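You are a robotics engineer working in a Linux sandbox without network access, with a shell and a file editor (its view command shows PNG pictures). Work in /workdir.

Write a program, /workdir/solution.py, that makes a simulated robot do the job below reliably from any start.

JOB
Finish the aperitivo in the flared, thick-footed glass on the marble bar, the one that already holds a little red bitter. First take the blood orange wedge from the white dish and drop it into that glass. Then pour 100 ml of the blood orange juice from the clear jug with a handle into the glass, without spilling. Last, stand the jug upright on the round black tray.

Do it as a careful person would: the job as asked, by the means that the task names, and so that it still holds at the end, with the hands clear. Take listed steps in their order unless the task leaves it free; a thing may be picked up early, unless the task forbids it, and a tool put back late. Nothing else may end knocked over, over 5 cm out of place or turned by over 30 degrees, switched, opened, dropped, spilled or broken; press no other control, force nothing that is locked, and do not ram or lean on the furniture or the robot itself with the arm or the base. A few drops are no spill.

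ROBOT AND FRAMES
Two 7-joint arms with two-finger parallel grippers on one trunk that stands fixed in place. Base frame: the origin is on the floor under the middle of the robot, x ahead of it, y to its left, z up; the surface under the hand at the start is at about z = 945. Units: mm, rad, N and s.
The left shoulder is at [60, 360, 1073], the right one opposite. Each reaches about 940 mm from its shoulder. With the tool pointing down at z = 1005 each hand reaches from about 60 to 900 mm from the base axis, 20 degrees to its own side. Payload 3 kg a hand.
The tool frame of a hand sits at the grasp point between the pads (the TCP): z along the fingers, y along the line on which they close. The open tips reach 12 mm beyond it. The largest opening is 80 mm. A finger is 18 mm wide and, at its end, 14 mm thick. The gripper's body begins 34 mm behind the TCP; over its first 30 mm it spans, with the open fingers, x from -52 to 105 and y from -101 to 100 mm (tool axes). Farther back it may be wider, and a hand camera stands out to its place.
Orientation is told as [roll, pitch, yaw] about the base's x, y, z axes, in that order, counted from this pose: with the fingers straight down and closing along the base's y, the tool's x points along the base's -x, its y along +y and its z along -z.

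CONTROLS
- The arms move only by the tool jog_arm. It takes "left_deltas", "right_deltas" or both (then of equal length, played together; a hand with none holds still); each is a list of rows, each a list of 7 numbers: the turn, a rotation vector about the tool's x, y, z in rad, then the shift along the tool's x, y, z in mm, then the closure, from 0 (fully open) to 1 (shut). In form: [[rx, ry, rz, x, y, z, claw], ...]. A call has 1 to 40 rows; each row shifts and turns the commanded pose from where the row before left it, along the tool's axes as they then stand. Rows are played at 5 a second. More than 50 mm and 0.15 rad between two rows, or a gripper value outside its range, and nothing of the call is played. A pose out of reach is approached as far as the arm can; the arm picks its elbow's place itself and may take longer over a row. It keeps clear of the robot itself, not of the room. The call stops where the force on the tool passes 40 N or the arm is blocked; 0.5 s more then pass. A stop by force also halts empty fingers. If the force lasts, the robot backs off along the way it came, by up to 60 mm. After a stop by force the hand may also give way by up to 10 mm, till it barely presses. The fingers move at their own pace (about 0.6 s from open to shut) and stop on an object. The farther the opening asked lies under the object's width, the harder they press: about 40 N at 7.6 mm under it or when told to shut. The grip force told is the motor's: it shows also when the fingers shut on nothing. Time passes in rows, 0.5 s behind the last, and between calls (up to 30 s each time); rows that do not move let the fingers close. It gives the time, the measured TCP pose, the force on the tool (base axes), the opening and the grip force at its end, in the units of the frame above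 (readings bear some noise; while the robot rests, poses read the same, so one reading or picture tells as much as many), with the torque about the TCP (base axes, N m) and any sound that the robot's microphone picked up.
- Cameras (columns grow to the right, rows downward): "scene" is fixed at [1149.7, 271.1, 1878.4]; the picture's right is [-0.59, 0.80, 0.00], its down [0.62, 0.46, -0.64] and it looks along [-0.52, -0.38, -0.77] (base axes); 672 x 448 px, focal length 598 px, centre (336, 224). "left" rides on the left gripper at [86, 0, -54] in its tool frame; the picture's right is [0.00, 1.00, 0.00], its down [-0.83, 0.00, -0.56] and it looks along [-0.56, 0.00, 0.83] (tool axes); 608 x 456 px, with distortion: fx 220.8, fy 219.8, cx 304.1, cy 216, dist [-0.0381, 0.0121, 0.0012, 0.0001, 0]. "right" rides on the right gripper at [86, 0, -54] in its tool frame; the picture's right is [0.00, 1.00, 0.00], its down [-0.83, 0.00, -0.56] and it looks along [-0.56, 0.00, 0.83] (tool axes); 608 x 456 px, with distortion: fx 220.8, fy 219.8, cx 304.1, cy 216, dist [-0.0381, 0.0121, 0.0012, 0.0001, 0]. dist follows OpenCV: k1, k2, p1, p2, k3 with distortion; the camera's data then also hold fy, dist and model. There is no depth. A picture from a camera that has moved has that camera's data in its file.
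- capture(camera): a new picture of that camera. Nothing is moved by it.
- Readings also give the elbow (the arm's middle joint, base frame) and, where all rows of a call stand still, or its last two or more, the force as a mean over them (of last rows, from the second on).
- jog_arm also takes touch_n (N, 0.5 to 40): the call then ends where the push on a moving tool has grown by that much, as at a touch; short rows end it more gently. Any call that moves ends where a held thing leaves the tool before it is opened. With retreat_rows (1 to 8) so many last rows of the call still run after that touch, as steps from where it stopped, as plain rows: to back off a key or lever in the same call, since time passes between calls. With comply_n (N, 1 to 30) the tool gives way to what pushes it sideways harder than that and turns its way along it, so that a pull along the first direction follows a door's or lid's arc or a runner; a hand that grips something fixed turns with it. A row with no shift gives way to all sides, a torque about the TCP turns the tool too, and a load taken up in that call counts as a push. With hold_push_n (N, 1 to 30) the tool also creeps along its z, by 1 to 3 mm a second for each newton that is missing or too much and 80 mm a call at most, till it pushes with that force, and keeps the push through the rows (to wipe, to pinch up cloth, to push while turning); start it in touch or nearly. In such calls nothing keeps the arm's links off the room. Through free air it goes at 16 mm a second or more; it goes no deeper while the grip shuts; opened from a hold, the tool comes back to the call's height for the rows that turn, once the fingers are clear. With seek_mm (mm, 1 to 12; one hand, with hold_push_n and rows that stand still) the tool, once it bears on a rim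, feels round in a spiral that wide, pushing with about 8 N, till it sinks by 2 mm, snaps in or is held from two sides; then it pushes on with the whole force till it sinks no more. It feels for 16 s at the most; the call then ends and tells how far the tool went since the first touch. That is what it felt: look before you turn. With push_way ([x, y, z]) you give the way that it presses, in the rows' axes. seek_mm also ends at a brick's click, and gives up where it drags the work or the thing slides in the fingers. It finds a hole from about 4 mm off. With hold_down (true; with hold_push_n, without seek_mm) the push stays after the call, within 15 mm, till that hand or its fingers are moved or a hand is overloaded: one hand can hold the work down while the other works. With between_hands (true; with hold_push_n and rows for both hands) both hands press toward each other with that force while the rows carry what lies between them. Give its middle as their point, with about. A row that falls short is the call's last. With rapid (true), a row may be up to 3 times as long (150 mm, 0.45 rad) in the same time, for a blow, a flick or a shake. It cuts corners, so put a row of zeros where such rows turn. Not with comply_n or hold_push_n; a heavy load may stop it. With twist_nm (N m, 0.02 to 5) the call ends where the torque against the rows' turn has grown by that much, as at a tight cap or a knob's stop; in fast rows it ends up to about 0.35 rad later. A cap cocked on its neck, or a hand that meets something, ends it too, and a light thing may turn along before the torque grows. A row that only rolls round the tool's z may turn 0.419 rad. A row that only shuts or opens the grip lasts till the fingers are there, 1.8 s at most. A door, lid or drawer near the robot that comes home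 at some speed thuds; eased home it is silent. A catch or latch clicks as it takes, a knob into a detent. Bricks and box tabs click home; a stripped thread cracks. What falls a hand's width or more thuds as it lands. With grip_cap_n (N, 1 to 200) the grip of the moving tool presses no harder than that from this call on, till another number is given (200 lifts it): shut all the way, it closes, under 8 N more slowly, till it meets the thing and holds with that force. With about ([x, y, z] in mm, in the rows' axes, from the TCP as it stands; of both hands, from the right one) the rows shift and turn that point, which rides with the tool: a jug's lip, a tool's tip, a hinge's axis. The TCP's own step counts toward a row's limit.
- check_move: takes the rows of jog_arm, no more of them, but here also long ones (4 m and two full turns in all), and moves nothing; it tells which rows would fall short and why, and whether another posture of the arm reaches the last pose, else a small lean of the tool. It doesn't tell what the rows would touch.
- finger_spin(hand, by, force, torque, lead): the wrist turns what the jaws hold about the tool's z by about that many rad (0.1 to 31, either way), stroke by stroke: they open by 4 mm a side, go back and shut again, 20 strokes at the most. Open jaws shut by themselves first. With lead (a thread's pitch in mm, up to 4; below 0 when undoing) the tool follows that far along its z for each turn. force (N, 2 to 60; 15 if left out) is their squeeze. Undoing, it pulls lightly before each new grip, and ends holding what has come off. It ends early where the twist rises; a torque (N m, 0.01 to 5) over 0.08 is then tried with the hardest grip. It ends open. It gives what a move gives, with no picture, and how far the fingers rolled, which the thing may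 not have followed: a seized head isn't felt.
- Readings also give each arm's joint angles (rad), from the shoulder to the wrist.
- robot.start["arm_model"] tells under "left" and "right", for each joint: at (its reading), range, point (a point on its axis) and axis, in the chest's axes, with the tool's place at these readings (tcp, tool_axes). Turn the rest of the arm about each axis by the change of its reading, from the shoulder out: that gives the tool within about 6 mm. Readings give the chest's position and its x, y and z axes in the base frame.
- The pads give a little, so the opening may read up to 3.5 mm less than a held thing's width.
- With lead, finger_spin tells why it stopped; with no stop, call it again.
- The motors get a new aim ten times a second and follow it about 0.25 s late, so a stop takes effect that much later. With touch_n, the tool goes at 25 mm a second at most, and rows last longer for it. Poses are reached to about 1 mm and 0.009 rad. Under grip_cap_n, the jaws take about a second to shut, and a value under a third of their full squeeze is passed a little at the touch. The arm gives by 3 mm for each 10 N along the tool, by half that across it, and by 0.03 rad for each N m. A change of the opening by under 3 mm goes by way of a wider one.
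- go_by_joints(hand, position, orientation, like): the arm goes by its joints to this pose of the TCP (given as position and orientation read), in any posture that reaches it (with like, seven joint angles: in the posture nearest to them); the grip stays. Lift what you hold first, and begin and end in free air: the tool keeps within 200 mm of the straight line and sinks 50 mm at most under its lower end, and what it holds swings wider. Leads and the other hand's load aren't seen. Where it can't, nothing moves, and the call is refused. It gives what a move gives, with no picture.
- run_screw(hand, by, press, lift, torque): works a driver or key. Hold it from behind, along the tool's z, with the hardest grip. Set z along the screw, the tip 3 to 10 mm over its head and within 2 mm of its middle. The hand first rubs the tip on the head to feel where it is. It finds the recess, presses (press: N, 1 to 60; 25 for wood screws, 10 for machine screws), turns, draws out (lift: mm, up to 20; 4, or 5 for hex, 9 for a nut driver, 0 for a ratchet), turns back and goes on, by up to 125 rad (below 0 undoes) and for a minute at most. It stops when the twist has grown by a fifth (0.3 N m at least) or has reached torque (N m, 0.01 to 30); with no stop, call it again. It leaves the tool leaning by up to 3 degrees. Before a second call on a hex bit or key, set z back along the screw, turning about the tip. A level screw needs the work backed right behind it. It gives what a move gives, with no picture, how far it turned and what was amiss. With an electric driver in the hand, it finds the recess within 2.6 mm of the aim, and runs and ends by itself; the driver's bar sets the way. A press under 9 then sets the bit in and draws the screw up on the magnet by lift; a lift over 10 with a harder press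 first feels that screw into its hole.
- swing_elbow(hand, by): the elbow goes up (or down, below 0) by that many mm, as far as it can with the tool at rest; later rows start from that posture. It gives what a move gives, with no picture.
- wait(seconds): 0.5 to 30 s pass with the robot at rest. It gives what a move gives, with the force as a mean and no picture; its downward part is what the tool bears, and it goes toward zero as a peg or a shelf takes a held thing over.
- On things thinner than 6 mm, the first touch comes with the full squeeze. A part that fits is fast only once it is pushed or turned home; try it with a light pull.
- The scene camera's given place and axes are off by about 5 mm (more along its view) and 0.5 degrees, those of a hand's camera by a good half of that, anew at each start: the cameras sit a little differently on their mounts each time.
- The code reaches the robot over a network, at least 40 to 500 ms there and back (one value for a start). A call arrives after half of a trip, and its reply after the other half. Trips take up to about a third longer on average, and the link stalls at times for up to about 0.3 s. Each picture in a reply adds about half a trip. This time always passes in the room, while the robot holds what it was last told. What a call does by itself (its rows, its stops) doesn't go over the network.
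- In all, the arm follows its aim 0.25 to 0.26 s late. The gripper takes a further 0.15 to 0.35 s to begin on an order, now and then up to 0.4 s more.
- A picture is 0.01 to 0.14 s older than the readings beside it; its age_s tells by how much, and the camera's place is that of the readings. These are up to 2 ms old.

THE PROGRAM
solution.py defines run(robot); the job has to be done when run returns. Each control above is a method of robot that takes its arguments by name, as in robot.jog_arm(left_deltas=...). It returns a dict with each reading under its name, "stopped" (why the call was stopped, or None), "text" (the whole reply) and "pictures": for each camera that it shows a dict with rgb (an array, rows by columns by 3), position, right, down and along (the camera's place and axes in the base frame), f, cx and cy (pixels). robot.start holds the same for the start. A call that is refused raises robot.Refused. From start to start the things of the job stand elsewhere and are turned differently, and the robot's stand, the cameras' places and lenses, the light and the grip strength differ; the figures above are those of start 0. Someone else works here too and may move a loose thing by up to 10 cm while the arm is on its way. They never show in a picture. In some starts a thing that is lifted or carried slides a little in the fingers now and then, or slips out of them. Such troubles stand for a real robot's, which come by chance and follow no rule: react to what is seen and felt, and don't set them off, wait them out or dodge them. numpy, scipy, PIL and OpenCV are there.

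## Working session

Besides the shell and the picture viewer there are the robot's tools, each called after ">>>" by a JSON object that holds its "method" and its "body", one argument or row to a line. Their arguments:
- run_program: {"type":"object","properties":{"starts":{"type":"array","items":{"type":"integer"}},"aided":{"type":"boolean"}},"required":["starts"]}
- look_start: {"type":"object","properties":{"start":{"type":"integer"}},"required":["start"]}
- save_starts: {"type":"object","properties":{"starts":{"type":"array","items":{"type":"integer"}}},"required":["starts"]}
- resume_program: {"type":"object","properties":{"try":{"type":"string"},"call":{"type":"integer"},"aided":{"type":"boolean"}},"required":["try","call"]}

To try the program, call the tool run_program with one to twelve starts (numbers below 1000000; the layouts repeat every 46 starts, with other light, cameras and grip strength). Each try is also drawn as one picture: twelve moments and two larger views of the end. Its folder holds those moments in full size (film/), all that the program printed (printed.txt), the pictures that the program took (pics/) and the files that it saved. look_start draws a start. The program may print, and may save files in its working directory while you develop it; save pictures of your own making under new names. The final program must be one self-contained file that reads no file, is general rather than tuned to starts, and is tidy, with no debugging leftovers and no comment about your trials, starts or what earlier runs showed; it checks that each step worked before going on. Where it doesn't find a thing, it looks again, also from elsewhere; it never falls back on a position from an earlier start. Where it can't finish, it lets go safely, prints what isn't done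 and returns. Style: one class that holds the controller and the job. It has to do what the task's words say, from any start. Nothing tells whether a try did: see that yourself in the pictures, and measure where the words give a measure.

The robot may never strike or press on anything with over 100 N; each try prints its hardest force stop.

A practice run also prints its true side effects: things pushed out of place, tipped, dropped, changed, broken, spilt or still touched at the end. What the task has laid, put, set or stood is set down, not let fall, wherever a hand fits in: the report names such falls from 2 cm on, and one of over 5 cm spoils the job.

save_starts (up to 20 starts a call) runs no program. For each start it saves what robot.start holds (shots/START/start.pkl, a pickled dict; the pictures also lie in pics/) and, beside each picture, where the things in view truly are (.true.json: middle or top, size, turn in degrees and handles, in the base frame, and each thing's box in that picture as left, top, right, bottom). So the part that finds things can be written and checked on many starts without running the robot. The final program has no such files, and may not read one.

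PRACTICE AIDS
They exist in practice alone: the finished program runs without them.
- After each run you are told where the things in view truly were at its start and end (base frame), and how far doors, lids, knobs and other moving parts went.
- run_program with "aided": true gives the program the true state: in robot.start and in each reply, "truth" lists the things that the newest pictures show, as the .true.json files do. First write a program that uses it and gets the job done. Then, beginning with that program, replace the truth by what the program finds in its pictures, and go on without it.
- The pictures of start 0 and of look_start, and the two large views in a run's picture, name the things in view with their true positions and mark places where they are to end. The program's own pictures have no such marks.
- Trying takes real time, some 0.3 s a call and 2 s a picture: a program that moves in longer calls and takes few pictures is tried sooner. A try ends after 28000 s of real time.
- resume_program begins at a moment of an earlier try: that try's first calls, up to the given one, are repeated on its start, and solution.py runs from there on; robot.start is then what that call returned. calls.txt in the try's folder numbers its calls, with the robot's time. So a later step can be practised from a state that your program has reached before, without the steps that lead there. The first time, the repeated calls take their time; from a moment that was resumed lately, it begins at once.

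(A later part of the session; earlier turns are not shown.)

```bash
cd /workdir; ls; ls runs | tail -20; wc -l src/*.py dev/stub.py; cat dev/b.sh
```

```text
__pycache__
dev
pics
runs
shots
solution.py
src
src_aided
start0
020_start16
020_start17
020_start18
020_start19
020_start20
020_start21
020_start22
020_start23
021_start12
021_start13
021_start16
021_start18
021_start2
021_start24
021_start36
021_start4
021_start44
021_start6
021_start7
021_start9
  179 src/p0_head.py
  168 src/p1_arm.py
  257 src/p2_plan.py
  182 src/p3_see.py
  425 src/p4_job.py
   52 dev/stub.py
 1263 total
cd /workdir; cat src/p0_head.py src/p1_arm.py src/p2_plan.py src/p3_see.py src/p4_job.py dev/stub.py > solution.py; python -m py_compile solution.py; date
```

```bash
cd /workdir; cat src/p0_head.py src/p1_arm.py
```

```text
"""Finishes the aperitivo: wedge into the glass, 100 ml of juice on top, jug onto the tray.

Lengths are in mm, angles in rad, forces in N. A pose is a 4 x 4 matrix in the base frame.
"""
import itertools
import warnings

import cv2
import numpy as np
from scipy import ndimage
from scipy.optimize import brentq, least_squares
from scipy.spatial.transform import Rotation

DEG = np.pi / 180
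HANDS = ("right", "left")
BAR, BAR_MIDDLE, BAR_REACH = 945.0, (600, 0), (440, 840)
TOOL_DOWN = np.diag([-1.0, 1.0, -1.0])

# The jug's frame stands on the middle of its base; the handle is on its -x side.
JUG_RADIUS, JUG_HEIGHT = 46.5, 150.0
TOP_BAR, HANDLE_OUT = 123.0, 89.0
HOOK_OUT, HOOK_SKEW = 58.0, 20 * DEG
GLASS_RADIUS, GLASS_RIM = 44.0, BAR + 127
DISH_RADIUS, DISH_FLOOR, DISH_RIM = 80.0, BAR + 5, BAR + 24
TRAY_RADIUS, TRAY_FLOOR, TRAY_RIM = 175.0, BAR + 5, BAR + 24
JUICE_RADIUS, JUICE_FLOOR, JUICE_DEPTH, BITTER = 42.0, 3.0, 82.0, BAR + 43

# 100 ml of juice weigh this much. In the full jug it reaches the lip at BRIM degrees; each further one pours PER_DEGREE.
DOSE, BRIM, PER_DEGREE = 1.0, 57.2, 0.165

# Balls (x, y, z, radius) that cover the hand in the tool frame, the right forearm in the wrist's, and the jug.
TOOL_BALLS = np.array([[0, 0, -8, 14], [0, 70, -62, 31], [0, -70, -62, 31], [0, 0, -66, 34], [86, 0, -56, 24],
                       [-34, 0, -52, 20], [0, 0, -140, 52], [0, 0, -205, 56], [0, 0, -265, 52]], float)
ARM_BALLS = np.array([[0, 0, 0, 64], [0, 80, 0, 60], [0, 88, -60, 44], [0, 80, -120, 44], [0, 45, -180, 58],
                      [0, 0, -230, 66], [0, 0, -300, 70]], float)
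JUG_BALLS = np.array([[27, 0, 12, 20], [-27, 0, 12, 20], [0, 27, 12, 20], [0, -27, 12, 20],
                      [0, 0, 50, 46], [0, 0, 80, 46], [0, 0, 110, 46]], float)
WEDGE_BALLS = np.array([[20, 0, 0, 18], [-20, 0, 0, 18]], float)
GRIPPER_ROW, SHARED_REACH = 385, 520
CAMERA, CAMERA_LEAN = np.array([86.0, 0, -54]), 34 * DEG


class Trouble(Exception):
    """A step has not worked."""


def shift(x=0.0, y=0.0, z=0.0):
    pose = np.eye(4)
    pose[:3, 3] = x, y, z
    return pose


def turn(axis, angle):
    """Turns about the axis numbered 0, 1 or 2, for one angle or an array of them."""
    angle = np.asarray(angle, float)
    pose = np.tile(np.eye(4), angle.shape + (1, 1))
    i, j = (axis + 1) % 3, (axis + 2) % 3
    pose[..., i, i] = pose[..., j, j] = np.cos(angle)
    pose[..., j, i] = np.sin(angle)
    pose[..., i, j] = -np.sin(angle)
    return pose


def pointing(place, heading, pitch):
    """A tool pose with the fingers pitched below the heading and the camera on top."""
    return shift(*place) @ turn(2, heading) @ turn(1, np.pi / 2 + pitch) @ turn(2, np.pi)


def carry(pose, points):
    return np.asarray(points, float) @ pose[..., :3, :3].swapaxes(-1, -2) + pose[..., None, :3, 3]


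def gap(a, b):
    """The shift and the rotation vector from pose a to pose b, in base axes."""
    spin = Rotation.from_matrix(b[..., :3, :3] @ a[..., :3, :3].swapaxes(-1, -2)).as_rotvec()
    return b[..., :3, 3] - a[..., :3, 3], spin


def in_steps(poses, mm, rad):
    """The straight ways from pose to pose, cut into even steps."""
    steps = []
    for a, b in zip(poses, poses[1:]):
        way, spin = gap(a, b)
        count = max(1, int(np.ceil(max(np.linalg.norm(way) / mm, np.linalg.norm(spin) / rad))))
        parts = np.arange(1, count + 1)[:, None] / count
        block = np.tile(a, (count, 1, 1))
        block[:, :3, :3] = Rotation.from_rotvec(spin * parts).as_matrix() @ a[:3, :3]
        block[:, :3, 3] += way * parts
        steps.extend(block)
    return steps


def bearing(vector):
    return np.arctan2(vector[1], vector[0])


def wrapped(angle):
    return (angle + np.pi) % (2 * np.pi) - np.pi


def project(picture, points):
    """The pixels at which a picture shows points; far outside it for points that it can't show."""
    offset = np.asarray(points, float) - picture["position"]
    depth = np.maximum(offset @ picture["along"], 1e-3)
    x, y = (np.clip(offset @ picture[axis] / depth, -3, 3) for axis in ("right", "down"))
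    k1, k2, p1, p2, k3 = picture.get("dist", np.zeros(5))
    r2 = x * x + y * y
    bend = 1 + r2 * (k1 + r2 * (k2 + r2 * k3))
    x, y = x * bend + 2 * p1 * x * y + p2 * (r2 + 2 * x * x), y * bend + p1 * (r2 + 2 * y * y) + 2 * p2 * x * y
    return np.stack([picture["f"] * x + picture["cx"], picture.get("fy", picture["f"]) * y + picture["cy"]], -1)


def rays(picture, pixels):
    """The directions in which pixels look."""
    lens = np.array([[picture["f"], 0, picture["cx"]], [0, picture.get("fy", picture["f"]), picture["cy"]], [0, 0, 1]])
    bend = np.array(picture.get("dist", np.zeros(5)), float)
    x, y = cv2.undistortPoints(np.asarray(pixels, float).reshape(-1, 1, 2), lens, bend).reshape(-1, 2).T
    return np.outer(x, picture["right"]) + np.outer(y, picture["down"]) + picture["along"]


def develop(picture):
    """Adds layers in which the marble counts as white, whatever the light and the camera."""
    rgb = cv2.GaussianBlur(picture["rgb"].astype(np.float32), (0, 0), 0.6)
    pixels = rgb[::4, ::4].reshape(-1, 3)
    pixels = pixels[pixels.max(1) <= max(250, np.median(pixels.max(1)))]
    marble = np.median(pixels[pixels.min(1) >= np.percentile(pixels.min(1), 65)], 0)
    r, g, b = np.moveaxis(rgb / (marble + 1), 2, 0)
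    tint, yellow, light = (r - g) / (r + 0.08), (g - b) / (r + 0.08), np.log((r + g + b) / 3 + 0.06)
    seen = np.ones_like(light)
    if "dist" in picture:
        seen[GRIPPER_ROW:] = 0
    return dict(picture, tint=tint, light=light, seen=seen, dark=np.clip((-0.4 - light) / 0.4, 0, 1),
                red=np.clip((tint - 0.3) / 0.25, 0, 1), orange=np.clip(np.minimum(yellow - 0.1, tint - 0.15) / 0.1, 0, 1))


def level_grid(middle, reach, step):
    """Points of the level plane round a middle, as rows along y and columns along x."""
    x, y = np.meshgrid(*(np.arange(-(half // step), half // step + 1) * step for half in np.broadcast_to(reach, 2)))
    return np.dstack([x, y, 0 * x]) + middle


def sample(picture, layer, grid):
    """A layer's values at a two-dimensional array of points."""
    return cv2.remap(layer, project(picture, grid).astype(np.float32), None, cv2.INTER_LINEAR)


def ring_mean(flat, inner, outer, step, weight=np.ones_like):
    """For each place of a level grid, the mean over a ring round it, weighted by a function of the bearing."""
    x, y, _ = np.moveaxis(level_grid(0, outer, step), 2, 0)
    ring = (np.hypot(x, y) >= inner) & (np.hypot(x, y) <= outer)
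    kernel = ring * weight(np.arctan2(y, x)) / ring.sum()
    return cv2.filter2D(flat, -1, kernel.astype(np.float32), borderType=cv2.BORDER_CONSTANT)


def peak(score, grid):
    best = np.unravel_index(score.argmax(), score.shape)
    return score[best], grid[best]


def circle(middle, radius, count=24):
    angles = np.arange(count) * 2 * np.pi / count
    return np.c_[radius * np.cos(angles), radius * np.sin(angles), np.zeros(count)] + middle


class Aperitivo:
    def __init__(self, robot):
        self.robot = robot
        self.state = robot.start
        self.aim = {hand: self.measured(hand) for hand in HANDS}
        self.claw = {hand: 0.0 for hand in HANDS}
        self.limits = np.array(robot.start["arm_model"]["right"]["range"], float).T
        self.shoulder = {hand: np.add(robot.start["arm_model"][hand]["point"][0], robot.start["chest position"])
                         for hand in HANDS}
        self.jug = self.glass = self.tray = self.dish = self.wedge = None
        self.holder = self.hold = self.hold_when_taken = self.full = None
        self.way_back = {hand: [] for hand in HANDS}
        self.attempt = 0
        self.poured, self.juice = 0.0, JUICE_DEPTH

    # ------------------------------------------------------------------ the arm's geometry

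    @staticmethod
    def mirror(hand):
        return np.array([1, 1, 1, 1, 1, 1, 1] if hand == "right" else [-1, 1, -1, 1, -1, 1, -1])

    def links(self, hand, joints):
        """The frames of the seven joints and of the tool, for an array of postures."""
        joints = joints * self.mirror(hand)
        offsets = [self.shoulder[hand], (0, 0, 0), (0, 0, 0), (82.5, 0, 316), (-82.5, 0, 384), (0, 0, 0), (-88, 0, 207)]
        frames, frame = [], np.eye(4)
        for k, offset in enumerate(offsets):
            frame = frame @ shift(*offset) @ turn(1 if k % 2 else 2, joints[:, k])
            frames.append(frame)
        return np.stack(frames, 1)

    def postures(self, hand, pose, count=90):
        """Postures that reach a pose, solved in closed form for a sweep of the last joint."""
        low, high = self.limits
        q7 = np.linspace(low[6], high[6], count) * self.mirror(hand)[6]
        wrist = (pose @ turn(2, -q7))[:, :3, :3]
        reach = pose[:3, 3] - self.shoulder[hand] - wrist @ [-88, 0, 207]
        upper, fore = np.hypot(82.5, 316), np.hypot(82.5, 384)
        found = []
        with np.errstate(invalid="ignore"):
            q4 = np.arccos(((reach ** 2).sum(1) - upper ** 2 - fore ** 2) / (2 * upper * fore))
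            q4 += np.arctan2(82.5, 316) + np.arctan2(82.5, 384)
            w = turn(1, -q4)[:, :3, :3] @ [82.5, 0, 316] + [-82.5, 0, 384]
            u = np.einsum("nji,nj->ni", wrist, reach)
            roll = np.arcsin(-u[:, 1] / w[:, 0])
            for q5 in (roll, wrapped(np.pi - roll)):
                q6 = wrapped(np.arctan2(w[:, 0] * np.cos(q5), w[:, 2]) - np.arctan2(u[:, 0], u[:, 2]) - 1.3) + 1.3
                arm = wrist @ (turn(1, -q6) @ turn(2, -q5) @ turn(1, -q4))[:, :3, :3]
                for way in (1, -1):
                    q1 = np.arctan2(way * arm[:, 1, 2], way * arm[:, 0, 2])
                    q3 = np.arctan2(way * arm[:, 2, 1], -way * arm[:, 2, 0])
                    found.append(np.c_[q1, way * np.arccos(arm[:, 2, 2]), q3, q4, q5, q6, q7] * self.mirror(hand))
            found = np.vstack(found)
            return found[((found > low) & (found < high)).all(1) & (np.abs(found[:, 0]) < 1.7)]

    def obstacles(self, *leave_out):
        """What stands on the bar, as upright rings (x, y, inner radius, outer radius, top)."""
        rings = {}
        if self.jug is not None:
            rings["jug"] = (*self.jug[:2, 3], 0, JUG_RADIUS + 5, BAR + JUG_HEIGHT)
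        if self.glass is not None:
            rings["glass"] = (*self.glass[:2], 0, GLASS_RADIUS, GLASS_RIM)
        if self.tray is not None:
            rings["tray"] = (*self.tray[:2], TRAY_RADIUS - 12, TRAY_RADIUS, TRAY_RIM)
        if self.dish is not None:
            rings["dish"] = (*self.dish[:2], 0, DISH_RADIUS + 10, DISH_RIM)
            rings["bar tools"] = (self.dish[0], self.dish[1] + 450, 0, 300, BAR + 110)
            rings["bottles"] = (self.dish[0] + 100, self.dish[1] + 700, 0, 350, BAR + 350)
        return np.array([ring for name, ring in rings.items() if name not in leave_out]).reshape(-1, 5)

    def bulk(self, hand, joints, load=None):
        """Centres and radii of balls round the hand, what it holds, the forearm and, last, the elbow."""
        frames = self.links(hand, joints)
        balls = TOOL_BALLS if load is None else np.vstack([TOOL_BALLS, load])
        forearm = carry(frames[:, 4], ARM_BALLS[:, :3] * self.mirror(hand)[1:4])
        centres = np.concatenate([carry(frames[:, 6], balls[:, :3]), forearm, frames[:, 3:4, :3, 3]], 1)
        return centres, np.r_[balls[:, 3], ARM_BALLS[:, 3], 100]

    def ease(self, hand, joints, rings, load=None):
        """Rates postures by the room left to joint limits, the bar, the trunk and the things; above 0 is possible."""
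        centres, radii = self.bulk(hand, joints, load)
        elbow = centres[:, -1]
        room = centres[..., 2] - BAR - radii
        room[:, 0] = np.inf
        for x, y, inner, outer, top in rings:
            out = np.hypot(centres[..., 0] - x, centres[..., 1] - y)
            beside = np.maximum(np.maximum(out - outer, inner - out), 0)
            room = np.minimum(room, np.hypot(beside, np.maximum(centres[..., 2] - top, 0)) - radii)
        inward = (elbow[:, 1] - self.shoulder[hand][1]) * -np.sign(self.shoulder[hand][1])
        trunk = (centres[..., 0] - radii)[:, :-6].min(1) - 130
        low, high = self.limits
        # Turned far inward, the first link bulges toward the bar's edge.
        column = 2 * (1.3 - joints[:, 0])
        return np.minimum.reduce([(joints - low).min(1), (high - joints).min(1), joints[:, 3] - 0.5, room.min(1) / 25,
                                  column, trunk / 100, (300 - inward) / 150, (elbow[:, 2] - 1080) / 150])

    def rehearse(self, hand, joints, poses, rings, load=None):
        """Follows poses from each posture with the least joint motion, as the arm does.

        Returns the postures at the end and the worst rating on the way."""
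        joints = np.array(joints, float).reshape(-1, 7)
        rating = np.ones(len(joints))
        for pose in in_steps(poses, 30, 0.1):
            alive = rating > 0
            if not alive.any():
                break
            now = joints[alive]
            for _ in range(2):
                frames = self.links(hand, now)
                axes = np.stack([frames[:, k, :3, 1 if k % 2 else 2] for k in range(7)], 1) * self.mirror(hand)[:, None]
                jacobian = np.concatenate([np.cross(axes, frames[:, 6:, :3, 3] - frames[:, :, :3, 3]) / 300, axes], 2)
                way, spin = gap(frames[:, 6], pose)
                miss = np.c_[way / 300, spin]
                square = jacobian.swapaxes(1, 2) @ jacobian + 1e-4 * np.eye(6)
                now = now + (jacobian @ np.linalg.solve(square, miss[..., None]))[..., 0]
            smooth = (0.4 - np.abs(now - joints[alive]).max(1)) * 3
            rating[alive] = np.minimum.reduce([rating[alive], smooth, self.ease(hand, now, rings, load),
                                               1 - np.abs(miss).max(1) / 0.03])
            joints[alive] = now
        return joints, rating

    # ------------------------------------------------------------------ motion

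    def measured(self, hand):
        pose = shift(*self.state[hand + "_position"])
        pose[:3, :3] = Rotation.from_euler("xyz", self.state[hand + "_orientation"]).as_matrix() @ TOOL_DOWN
        return pose

    def joints(self, hand):
        return np.array(self.state[hand + "_joint angles"], float)

    def opening(self, hand):
        return self.state[hand + "_opening"]

    def jog(self, hand, poses, mm=40.0, rad=0.12, **options):
        """Moves through the poses; returns why the arm stopped early, or None."""
        steps = [self.aim[hand]] + in_steps([self.aim[hand], *poses], mm, rad)
        rows = []
        for a, b in zip(steps, steps[1:]):
            way, spin = gap(a, b)
            rows.append([*(spin @ a[:3, :3]).tolist(), *(way @ a[:3, :3]).tolist(), self.claw[hand]])
        for first in range(0, len(rows), 40):
            self.state = self.robot.jog_arm(**{hand + "_deltas": rows[first:first + 40]}, **options)
            self.aim[hand] = steps[min(first + 40, len(rows))]
            way, spin = gap(self.aim[hand], self.measured(hand))
            if self.state["stopped"] or np.linalg.norm(way) > 10 or np.linalg.norm(spin) > 0.06:
                self.aim[hand] = self.measured(hand)
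                return self.state["stopped"] or "the arm fell short"
        return None

    def move(self, hand, poses, mm=40.0, rad=0.12, **options):
        stop = self.jog(hand, poses, mm, rad, **options)
        if stop:
            raise Trouble(stop)

    def settle(self, hand):
        """Takes out what the free tool is off its aim."""
        goal, self.aim[hand] = self.aim[hand], self.measured(hand)
        self.move(hand, [goal])

    def grip(self, hand, opening, force=200):
        self.claw[hand] = 1 - opening / 80
        return self.jog(hand, [self.aim[hand]] * 3, grip_cap_n=force)

    def travel(self, hand, pose, posture):
        """Goes through free air to a pose, in the posture given."""
        with warnings.catch_warnings():
            warnings.simplefilter("ignore")
            angles = Rotation.from_matrix(pose[:3, :3] @ TOOL_DOWN).as_euler("xyz")
        try:
            self.state = self.robot.go_by_joints(hand=hand, position=pose[:3, 3].tolist(), orientation=angles.tolist(),
                                                 like=posture.tolist())
        except self.robot.Refused as refusal:
            raise Trouble(str(refusal)) from None
        self.aim[hand] = self.measured(hand)
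        if self.state["stopped"]:
            raise Trouble(self.state["stopped"])

    def weigh(self, hand, seconds):
        """The weight that the hand bears."""
        self.state = self.robot.wait(seconds=seconds)
        return -self.state[hand + "_mean force"][2]
```

```bash
cd /workdir; cat src/p2_plan.py
```

```text
    # ------------------------------------------------------------------ planning

    def entries(self, hand, pose, rings, most=16):
        """A spread of roomy postures for a pose that the arm can swing into, with their ratings."""
        joints = self.postures(hand, pose)
        if not len(joints):
            return joints, np.zeros(0)
        rating = self.ease(hand, joints, rings)
        order = [k for k in np.argsort(-rating) if rating[k] > 0.1]
        chosen = []
        for k in order:
            if len(chosen) < most and all(np.abs(joints[k] - joints[j]).max() > 0.15 for j in chosen):
                chosen.append(k)
        joints, rating = joints[chosen], rating[chosen]
        for part in np.linspace(0.15, 0.9, 6):
            midway = self.joints(hand) * (1 - part) + joints * part
            rating = np.minimum(rating, self.ease(hand, midway, rings) + 0.2)
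        return joints, rating - 0.01 * np.abs(joints - self.joints(hand)).max(1, initial=0)

    @staticmethod
    def hook(side):
        """The tool's pose in the jug's frame: level, from one side, with the jaws above and below the top bar."""
        level = pointing((-HOOK_OUT, 0, TOP_BAR), -side * (np.pi / 2 - HOOK_SKEW), 0)
        return level @ turn(2, side * np.pi / 2)

    @staticmethod
    def way_in(held):
        """From high above to the hold on the handle; the finger goes through the middle of the loop."""
        before = held @ shift(6, 0, -55)
        return [shift(z=150) @ before, before, held @ shift(6), held]

    @staticmethod
    def way_up(jug):
        """Jug poses from standing to carried. It is carried tipped a little, which eases the grip."""
        pivot = shift(-HOOK_OUT, 0, TOP_BAR)
        return [jug, shift(z=45) @ jug, shift(z=90) @ jug @ pivot @ turn(1, 25 * DEG) @ np.linalg.inv(pivot)]

    def tipped(self, heading, tilt):
        """The jug's pose at a tilt, with the lip opposite the handle drawing in over the glass."""
        knots = np.array([25, 45, 55, 75]) * DEG
        back, up = np.interp(tilt, knots, [75, 5, -8, -4]), np.interp(tilt, knots, [60, 58, 48, 30])
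        return (shift(*self.glass[:2], GLASS_RIM + up) @ turn(2, heading) @ shift(-back) @ turn(1, tilt)
                @ shift(-JUG_RADIUS, 0, -JUG_HEIGHT))

    @staticmethod
    def jug_load(grip):
        return np.c_[carry(np.linalg.inv(grip), JUG_BALLS[:, :3]), JUG_BALLS[:, 3] - 10]

    @staticmethod
    def way_across(start, goal):
        """Tool poses that carry the jug to its place beside the glass, high enough to pass over the glass."""
        high = shift(z=85) @ goal
        return [start, shift(z=high[2, 3] - start[2, 3]) @ start, high, goal]

    def plan_pour(self, hand, joints, start, grip):
        """For each heading of the pour: (heading, postures beside the glass, ratings)."""
        rings, load = self.obstacles("jug"), self.jug_load(grip)
        side = -np.sign(grip[1, 2])
        plans = []
        for swing in (45, 60, 30, 75):
            heading = bearing(self.glass[:2] - self.shoulder[hand][:2]) + side * swing * DEG
            tilts = [self.tipped(heading, tilt * DEG) @ grip for tilt in (25, 45, 55, 72)]
            ready, rating = self.rehearse(hand, joints, self.way_across(start, tilts[0]), rings, load)
            if rating.max() > 0:
                plans.append((heading, ready, np.minimum(rating, self.rehearse(hand, ready, tilts, rings, load)[1])))
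        return plans

    def plan_landing(self, hand, joints, start, grip, places):
        """The best (rating, jug pose) for standing the jug at one of the places, and each posture's best rating."""
        rings, load = self.obstacles("jug"), self.jug_load(grip)
        side = -np.sign(grip[1, 2])
        best, ratings = (0, None), np.zeros(len(joints))
        for place, handicap in places:
            for swing in (30, 0, 60, -30, 120, 150):
                jug = shift(*place) @ turn(2, bearing(place - self.shoulder[hand]) + side * swing * DEG)
                down = [pose @ grip for pose in self.way_up(jug)[::-1]]
                there, rating = self.rehearse(hand, joints, [start, *down[:2]], rings, load)
                if rating.max() > handicap:
                    out = self.rehearse(hand, there, [down[1], *self.way_in(down[2])[::-1]], rings)[1]
                    rating = np.minimum(rating, out) - handicap
                    ratings = np.maximum(ratings, rating)
                    if rating.max() > best[0]:
                        best = rating.max(), jug
                if ratings.min() > 0.45 or best[0] > 0.6:
                    return best, ratings
            if best[0] > 0.35:
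                break
        return best, ratings

    def tray_places(self, hand):
        inward = self.shoulder[hand][:2] - self.tray[:2]
        inward /= np.linalg.norm(inward)
        return [(np.r_[self.tray[:2] + inward * off, TRAY_FLOOR], abs(off) / 1000) for off in (0, 35, -35, 70)]

    def plan_hook(self, hand, side, jug, pour):
        """Rates taking the jug with this hand from this side for what is left to do: (rating, posture)."""
        grip = self.hook(side)
        way = self.way_in(jug @ grip)
        rings = self.obstacles("jug")
        entries, rating = self.entries(hand, way[0], self.obstacles())
        if not len(entries):
            return 0, None
        joints, reached = self.rehearse(hand, entries, way, rings)
        up = [pose @ grip for pose in self.way_up(jug)]
        joints, lifted = self.rehearse(hand, joints, up[:2], rings)
        joints, raised = self.rehearse(hand, joints, up[1:], rings, self.jug_load(grip))
        rating = np.minimum.reduce([rating, reached, lifted, raised])
        keep = rating > 0.1
        if not keep.any():
            return 0, None
        entries, joints, rating, start = entries[keep], joints[keep], rating[keep], up[-1]
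        if pour:
            plans = self.plan_pour(hand, joints, start, grip)
            if not plans:
                return 0, None
            heading, joints, poured = max(plans, key=lambda plan: np.minimum(plan[2], rating).max())
            rating, start = np.minimum(rating, poured), self.tipped(heading, 25 * DEG) @ grip
            if rating.max() <= 0:
                return 0, None
        landed = self.plan_landing(hand, joints, start, grip, self.tray_places(hand))[1]
        rating = np.minimum(rating, np.where(landed > 0.12, landed + 0.2, 0.12 if pour else 0))
        return rating.max(), entries[rating.argmax()]

    def way_round(self, hand, goal, azimuth, flip):
        """Tool poses that pinch the jug's rim from above and carry the jug, just clear of the bar, to a goal pose."""
        pinch = turn(2, azimuth) @ shift(JUG_RADIUS - 2, 0, JUG_HEIGHT - 11) @ turn(2, flip * np.pi / 2) @ turn(1, np.pi)
        raised = shift(z=12) @ self.jug
        jugs = [self.jug, raised, *in_steps([raised, shift(z=12) @ goal], 20, 0.2), goal]
        tools = [jug @ pinch for jug in jugs]
        return [self.aloft(hand, tools[0]), shift(z=45) @ tools[0], *tools,
                shift(z=45) @ tools[-1], self.aloft(hand, tools[-1])]

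    def aloft(self, hand, pose, height=140):
        """A pose well above the one given, drawn in toward the shoulder where the reach is short."""
        inward = self.shoulder[hand][:2] - pose[:2, 3]
        far = np.linalg.norm(inward)
        return shift(*inward * max(0, far - 620) / far, height) @ pose

    def way_is_free(self, goal):
        """Whether the jug and its handle pass the other things on the way to a goal pose."""
        jugs = np.array([self.jug, *in_steps([self.jug, goal], 20, 0.2)])
        spots = carry(jugs, [[0, 0, 0], [-HANDLE_OUT, 0, 0]])
        for x, y, _, outer, top in self.obstacles("jug"):
            room = np.hypot(spots[..., 0] - x, spots[..., 1] - y) - outer - [JUG_RADIUS, 6]
            room = room.min(1) if top > DISH_RIM else room[:, 0]
            if room.min() < min(15, room[0] - 1):
                return False
        return True

    def plan_shift(self, goal):
        """The best (rating, hand, posture, tool poses) for taking the jug to a goal pose by its rim."""
        best = (0, None, None, None)
        rings = self.obstacles("jug")
        for hand in HANDS:
            for azimuth in np.array([20, 80, -40, 140, -140]) * DEG:
                for flip in (1, -1):
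                    way = self.way_round(hand, goal, azimuth, flip)
                    entries, rating = self.entries(hand, way[0], self.obstacles(), most=4)
                    if len(entries):
                        rating = np.minimum(rating, self.rehearse(hand, entries, way, rings)[1])
                        if rating.max() > best[0]:
                            best = rating.max(), hand, entries[rating.argmax()], way
                    if best[0] > 0.5:
                        return best
        return best

    def plan_jug(self, pour):
        """Chooses how to take the jug, shifted first if it stands awkwardly.

        Returns (hand, side, posture, plan of the shift or None)."""
        best = (0, None)
        for hand in HANDS:
            for side in (1, -1):
                rating, posture = self.plan_hook(hand, side, self.jug, pour)
                if rating > best[0]:
                    best = rating, (hand, side, posture, None)
        here = self.jug[:2, 3]
        places = [here + (x, y) for x in (0, -70, 70, -140, 140) for y in (0, -60, 60, -120, 120)]
        places = sorted((p for p in places if 470 < p[0] < 720), key=lambda p: np.linalg.norm(p - here))
        for tried, place in enumerate(places):
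            for hand, side, swing in itertools.product(HANDS, (1, -1), (10 * DEG, -20 * DEG, 35 * DEG)):
                if best[0] > 0.35 - 0.02 * tried:
                    break
                goal = shift(*place, BAR) @ turn(2, bearing(place - self.shoulder[hand][:2]) + side * swing)
                if self.way_is_free(goal):
                    rating, posture = self.plan_hook(hand, side, goal, pour)
                    if 0.9 * rating > best[0] + 0.03:
                        shifting = self.plan_shift(goal)
                        if min(0.9 * rating, shifting[0]) > best[0]:
                            best = min(0.9 * rating, shifting[0]), (hand, side, posture, shifting)
        if best[1] is None:
            raise Trouble("no arm can take the jug where it stands")
        self.dbg = best[0]
        return best[1]

    def way_over_glass(self, hand, pitch, swing):
        """Tool poses that bring the wedge, end on, just over the glass; from the first the camera sees past it."""
        heading = bearing(self.glass[:2] - self.shoulder[hand][:2]) + swing
        ahead = np.array([np.cos(heading), np.sin(heading)])
        over = pointing((*self.glass[:2] - 2 * ahead, GLASS_RIM + 22), heading, pitch)
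        return [shift(*-125 * ahead, 60) @ over, shift(z=30) @ over, over]

    def plan_drop(self, hand, joints, start):
        """The best (ratings of the postures, tool poses) for carrying the wedge over the glass."""
        best = np.zeros(len(joints)), None
        for pitch, swing in itertools.product((35, 45, 25), (0, 15, -15, 30, -30, 45, -45)):
            way = self.way_over_glass(hand, pitch * DEG, swing * DEG)
            over, rating = self.rehearse(hand, joints, [start, *way[:2]], self.obstacles(), WEDGE_BALLS)
            rating = np.minimum(rating, self.rehearse(hand, over, way[1:], self.obstacles())[1])
            # A wedge that fell into the jug could not be had back.
            path = np.array(in_steps([start, *way], 15, np.pi))[:, :2, 3]
            rating *= np.interp(np.linalg.norm(path - self.jug[:2, 3], axis=1).min(), (40, 85), (0.4, 1))
            if rating.max() > best[0].max():
                best = rating, way
            if rating.max() > 0.4:
                break
        return best

    def plan_wedge(self):
        """Chooses (hand, posture, tool pose in the wedge's frame) for taking the wedge across its width."""
        best = (0, None)
        for hand, flip in itertools.product(HANDS[::-1], (0, np.pi)):
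            grip = turn(2, flip) @ turn(1, np.pi)
            above = shift(z=100) @ self.wedge @ grip
            way = [self.aloft(hand, above, 100), above, self.wedge @ grip]
            entries, rating = self.entries(hand, way[0], self.obstacles(), most=8)
            if len(entries):
                joints, reached = self.rehearse(hand, entries, way + way[1::-1], self.obstacles("dish"))
                rating = np.minimum.reduce([rating, reached, self.plan_drop(hand, joints, way[0])[0]])
                if rating.max() > best[0]:
                    best = rating.max(), (hand, entries[rating.argmax()], grip)
            if best[0] > 0.35:
                break
        if best[1] is None:
            raise Trouble("no arm can bring the wedge to the glass")
        self.dbg = best[0]
        return best[1]

    def plan_view(self, hands, target, views, rings, screens=()):
        """The best (hand, posture, tool pose) that aims a camera at a target, past points that would hide it.

        A view is (swing, elevation, distance), the swing counted from the line to the shoulder; early ones are preferred."""
        best = (0, None)
        for rank, ((swing, elevation, distance), hand) in enumerate(itertools.product(views, hands)):
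            heading = bearing(target[:2] - self.shoulder[hand][:2]) + swing * DEG
            camera = pointing(target, heading, elevation * DEG) @ shift(z=-distance)
            pose = camera @ turn(1, CAMERA_LEAN) @ shift(*-CAMERA)
            entries, rating = self.entries(hand, pose, rings, most=4)
            if len(entries) and rating.max() > 0:
                aside = np.linalg.norm(np.cross(np.reshape(screens, (-1, 3)) - target, camera[:3, 2]), axis=1)
                worth = min(rating.max(), 0.5) * 0.98 ** rank * np.interp(aside.min(initial=99), (30, 90), (0.3, 1))
                if worth > best[0]:
                    best = worth, (hand, entries[rating.argmax()], pose)
        if best[1] is None:
            raise Trouble("no camera can be brought there")
        self.dbg = best[0]
        return best[1]
```

```bash
cd /workdir; cat src/p3_see.py
```

```text
    # ------------------------------------------------------------------ seeing

    def capture(self, camera):
        if self.holder:
            self.jug = self.measured(self.holder) @ np.linalg.inv(self.hold)
        return develop(self.robot.capture(camera=camera)["pictures"][camera])

    def without(self, picture, layer, thing):
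        """A layer with the jug or the glass blanked out."""
        if getattr(self, thing) is None:
            return layer
        if thing == "jug":
            hull = carry(self.jug, np.vstack([circle((0, 0, z), JUG_RADIUS + 8) for z in (-5, JUG_HEIGHT)]))
        else:
            hull = np.vstack([circle((*self.glass[:2], z), GLASS_RADIUS) for z in (BAR + 15, GLASS_RIM)])
        if ((hull - picture["position"]) @ picture["along"]).min() < 10:
            return layer
        return cv2.fillConvexPoly(layer.copy(), cv2.convexHull(project(picture, hull).astype(np.int32)), 0)

    @staticmethod
    def scan(pictures, layers, height, *rings):
        """For each place of the bar, the mean of the pictures' layers over level rings (inner, outer radius) round it."""
        grid = level_grid((*BAR_MIDDLE, height), BAR_REACH, 4)
        seen = [sample(picture, picture["seen"], grid) for picture in pictures]
        total = sum(sample(picture, layer, grid) * part for picture, layer, part in zip(pictures, layers, seen))
        return [ring_mean(total, *ring, 4) / np.maximum(ring_mean(sum(seen), *ring, 4), 1.5) for ring in rings]

    @staticmethod
    def best_place(score, least, aside=np.inf):
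        """The place of the bar with the best score, no farther aside than given, or None."""
        grid = level_grid((*BAR_MIDDLE, BAR), BAR_REACH, 4)
        score, place = peak(score * (np.abs(grid[..., 1]) < aside), grid)
        Aperitivo.dbg = score
        return place if score > least else None

    def find_tray(self, pictures):
        layers = [picture["dark"] for picture in pictures]
        disc, around = self.scan(pictures, layers, TRAY_RIM - 5, (0, TRAY_RADIUS - 5), (TRAY_RADIUS + 5, TRAY_RADIUS + 35))
        return self.best_place(disc - around, 0.45)

    def find_jug(self, pictures):
        """The juice's surface is a red disc; unlike in a bottle, nothing red stands above it."""
        layers = [picture["red"] for picture in pictures]
        disc, around = self.scan(pictures, layers, BAR + self.juice, (0, 40), (50, 70))
        above, = self.scan(pictures, layers, BAR + JUG_HEIGHT, (0, 25))
        return self.best_place(disc - around - 0.5 * above, 0.3)

    def find_wedge(self, pictures):
        layers = [self.without(p, np.maximum(p["orange"], self.without(p, 0.5 * p["red"], "jug")), "glass") for p in pictures]
        disc, around = self.scan(pictures, layers, BAR + 22, (0, 22), (44, 60))
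        above, = self.scan(pictures, layers, BAR + 120, (0, 22))
        return self.best_place(disc - 2 * around - 0.5 * above, 0.1)

    def find_glass(self, pictures):
        """The bitter is a small red spot with nothing red above it, and the last two pictures show a rim round it."""
        layers = [self.without(picture, picture["red"], "jug") for picture in pictures]
        disc, around = self.scan(pictures, layers, BITTER, (0, 24), (40, 60))
        above, = self.scan(pictures, layers, GLASS_RIM + 10, (0, 24))
        spots, grid = disc - 2 * around - above, level_grid((*BAR_MIDDLE, BAR), BAR_REACH, 4)
        place = self.glass
        for _ in range(6):
            if place is not None:
                fits = [self.locate_glass(picture, place, 120 if place is self.glass else 50) for picture in pictures[-2:]]
                if any(fit is not None for fit in fits):
                    return np.mean([fit for fit in fits if fit is not None], 0)
                spots[np.linalg.norm(grid[..., :2] - place[:2], axis=2) < 50] = 0
            place = self.best_place(spots, 0.02, SHARED_REACH)
        return None

    @staticmethod
    def rim_score(picture, middle, radius, reach):
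        """Round a middle: how well edges run along a level circle about each place, and the grid."""
        grid = level_grid(middle, reach + radius + 4, 1)
        light = cv2.GaussianBlur(sample(picture, picture["light"], grid), (0, 0), 0.8)
        dy, dx = np.gradient(light)
        xx, yy, xy = (cv2.GaussianBlur(part, (0, 0), 1.2) for part in (dx * dx, dy * dy, dx * dy))
        weight = sample(picture, picture["seen"], grid) / (xx + yy + 0.02 ** 2)
        score = (ring_mean((xx - yy) * weight, radius - 1.5, radius + 1.5, 1, lambda angle: np.cos(2 * angle))
                 + ring_mean(2 * xy * weight, radius - 1.5, radius + 1.5, 1, lambda angle: np.sin(2 * angle)))
        inner = (slice(int(radius) + 4, -int(radius) - 4),) * 2
        return score[inner], grid[inner]

    def locate_glass(self, picture, near, reach):
        """The middle of the glass's rim, a circle above a red disc, or None."""
        picture = dict(picture, seen=self.without(picture, picture["seen"], "jug"))
        score, grid = self.rim_score(picture, (*near[:2], GLASS_RIM), GLASS_RADIUS - 1, reach)
        drink = np.maximum(picture["red"], picture["orange"]) * picture["seen"]
        below = sample(picture, drink, level_grid((*near[:2], BITTER), reach + 50, 1))
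        disc = (ring_mean(below, 0, 26, 1) - ring_mean(below, 38, 50, 1))[50:-50, 50:-50]
        score, middle = peak(score + 0.5 * disc, grid)
        self.dbg = score, middle
        return middle if score > 0.5 else None

    def locate_jug(self, picture, near, reach):
        """The jug's pose from above, or None.

        The rim is a dark line, and the spout a dark patch a quarter turn from the faint handle."""
        score, grid = self.rim_score(picture, (*near[:2], near[2] + JUG_HEIGHT - 1), JUG_RADIUS, reach)
        juice = sample(picture, picture["red"], level_grid((*near[:2], near[2] + self.juice), reach + 40, 1))
        score, middle = peak(score + 0.3 * ring_mean(juice, 0, 40, 1)[40:-40, 40:-40], grid)
        if score < 0.6:
            return None

        def light(poses, points):
            return sample(picture, picture["light"], carry(poses, points))

        nudges = itertools.product(np.arange(-3, 3.1, 0.5), np.arange(-3, 3.1, 0.5), np.arange(-9, 9.1, 1.5))
        poses = np.array([shift(*middle + nudge) for nudge in nudges])
        inner, line, outer = (light(poses, circle(0, JUG_RADIUS + off, 72)) for off in (-3, 0, 3))
        rim = poses[np.clip(np.minimum(inner, outer) - line, -0.1, 1).mean(1).argmax()]
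        poses = rim @ turn(2, np.arange(0, 360, 0.5) * DEG)
        patch = [(x, abs(x) * 0.6 - y, 0) for x in range(-15, 16, 3) for y in (46, 49, 52)]
        beside = [(side * x, x * 0.5 - y, 0) for side in (1, -1) for x in (23, 26, 29) for y in (42, 45)]
        spout = np.clip(light(poses, beside).mean(1)[:, None] - light(poses, patch), -0.3, 0.8).mean(1)
        bar = [light(poses, [(-x, y, TOP_BAR - JUG_HEIGHT) for x in range(58, 84, 2)]) for y in (-9, -5, 5, 9)]
        handle = np.clip(np.minimum(bar[0] - bar[1], bar[3] - bar[2]), -0.15, 0.15).mean(1)
        fit = ndimage.gaussian_filter1d(spout + 4 * handle, 3, mode="wrap")
        self.dbg = score, fit.max()
        jug = poses[fit.argmax()]
        jug[2, 3] = near[2]
        return jug

    def floor_at(self, place):
        """The height of what a thing at this place stands on."""
        for middle, radius, floor in ((self.dish, DISH_RADIUS - 15, DISH_FLOOR), (self.tray, TRAY_RADIUS - 15, TRAY_FLOOR)):
            if middle is not None and np.linalg.norm(middle[:2] - place[:2]) < radius:
                return floor
        return BAR

    def peel_in_glass(self, picture):
        grid = level_grid((*self.glass[:2], BITTER + 35), GLASS_RADIUS, 1)
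        inside = np.linalg.norm(grid[..., :2] - self.glass[:2], axis=2) < GLASS_RADIUS - 2
        self.dbg = sample(picture, picture["orange"], grid)[inside].sum()
        return sample(picture, picture["orange"], grid)[inside].sum() > 40

    def locate_wedge(self, picture, near):
        """The wedge's pose from above, with x along its length, or None."""
        grid = level_grid((*near[:2], BAR + 22), 150, 1)
        colour = self.without(picture, np.maximum(picture["orange"], self.without(picture, picture["red"], "jug")), "glass")
        blobs, count = ndimage.label(ndimage.binary_closing(sample(picture, colour * picture["seen"], grid) > 0.4, iterations=3))
        peel = sample(picture, picture["orange"], grid)
        best = 0, None
        for blob in (blobs == k + 1 for k in range(count)):
            middle, sides, angle = cv2.minAreaRect(grid[blob][:, :2].astype(np.float32))
            score = (blob.sum() + 3 * peel[blob].sum()) * (50 < max(sides) < 110 and 15 < min(sides) < 65)
            if score > best[0]:
                spread = np.linalg.eigh(np.cov(grid[blob][:, :2].T))[1]
                self.dbg = sides, angle, blob.sum()
                best = score, shift(*middle, self.floor_at(middle) + 13.5) @ turn(2, bearing(spread[:, 1]))
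        return best[1]

    @staticmethod
    def juice_fit(picture, jugs):
        """For each of some nearby jug poses: the contrast along the juice's sides and bottom edge, seen from aside."""
        eye = carry(np.linalg.inv(jugs[len(jugs) // 2]), [picture["position"]])[0]
        half = np.arccos(JUICE_RADIUS / np.hypot(*eye[:2]))
        sides = np.linspace(JUICE_FLOOR + 3, 52, 24)
        angles = bearing(eye) + half * np.r_[np.linspace(-1, 1, 60), np.repeat([-1, 1], len(sides))]
        heights = np.r_[np.full(60, JUICE_FLOOR), sides, sides]
        inside, outside = (sample(picture, picture["tint"], carry(jugs, np.c_[
            (JUICE_RADIUS + off) * np.cos(angles), (JUICE_RADIUS + off) * np.sin(angles),
            heights - off * (heights == JUICE_FLOOR)])) for off in (-1.2, 1.2))
        return np.clip(inside - outside, -0.1, 0.25).mean(1)

    def fit_jug(self, picture, jug, spreads, rounds=4):
        """(contrast, pose) that best fits the juice's outline, near a pose of the jug.

        The spreads tell how far it may have shifted along its x, y, z and turned about those axes at the hook."""
        spreads, best = np.array(spreads, float), np.zeros(6)
        pivot = shift(-HOOK_OUT, 0, TOP_BAR)
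        for scale in 0.4 ** np.arange(rounds):
            steps = [np.linspace(-2.5, 2.5, 15) * spread * scale if spread else [0] for spread in spreads]
            tries = best + np.array(list(itertools.product(*steps)))
            moves = np.tile(np.eye(4), (len(tries), 1, 1))
            moves[:, :3, :3], moves[:, :3, 3] = Rotation.from_rotvec(tries[:, 3:]).as_matrix(), tries[:, :3]
            jugs = jug @ pivot @ moves @ np.linalg.inv(pivot)
            contrast = self.juice_fit(picture, jugs)
            k = (contrast * (1 - 0.02 * ((tries / np.maximum(spreads, 1e-9)) ** 2).sum(1))).argmax()
            best = tries[k]
        self.dbg = best
        return contrast[k], jugs[k]
```

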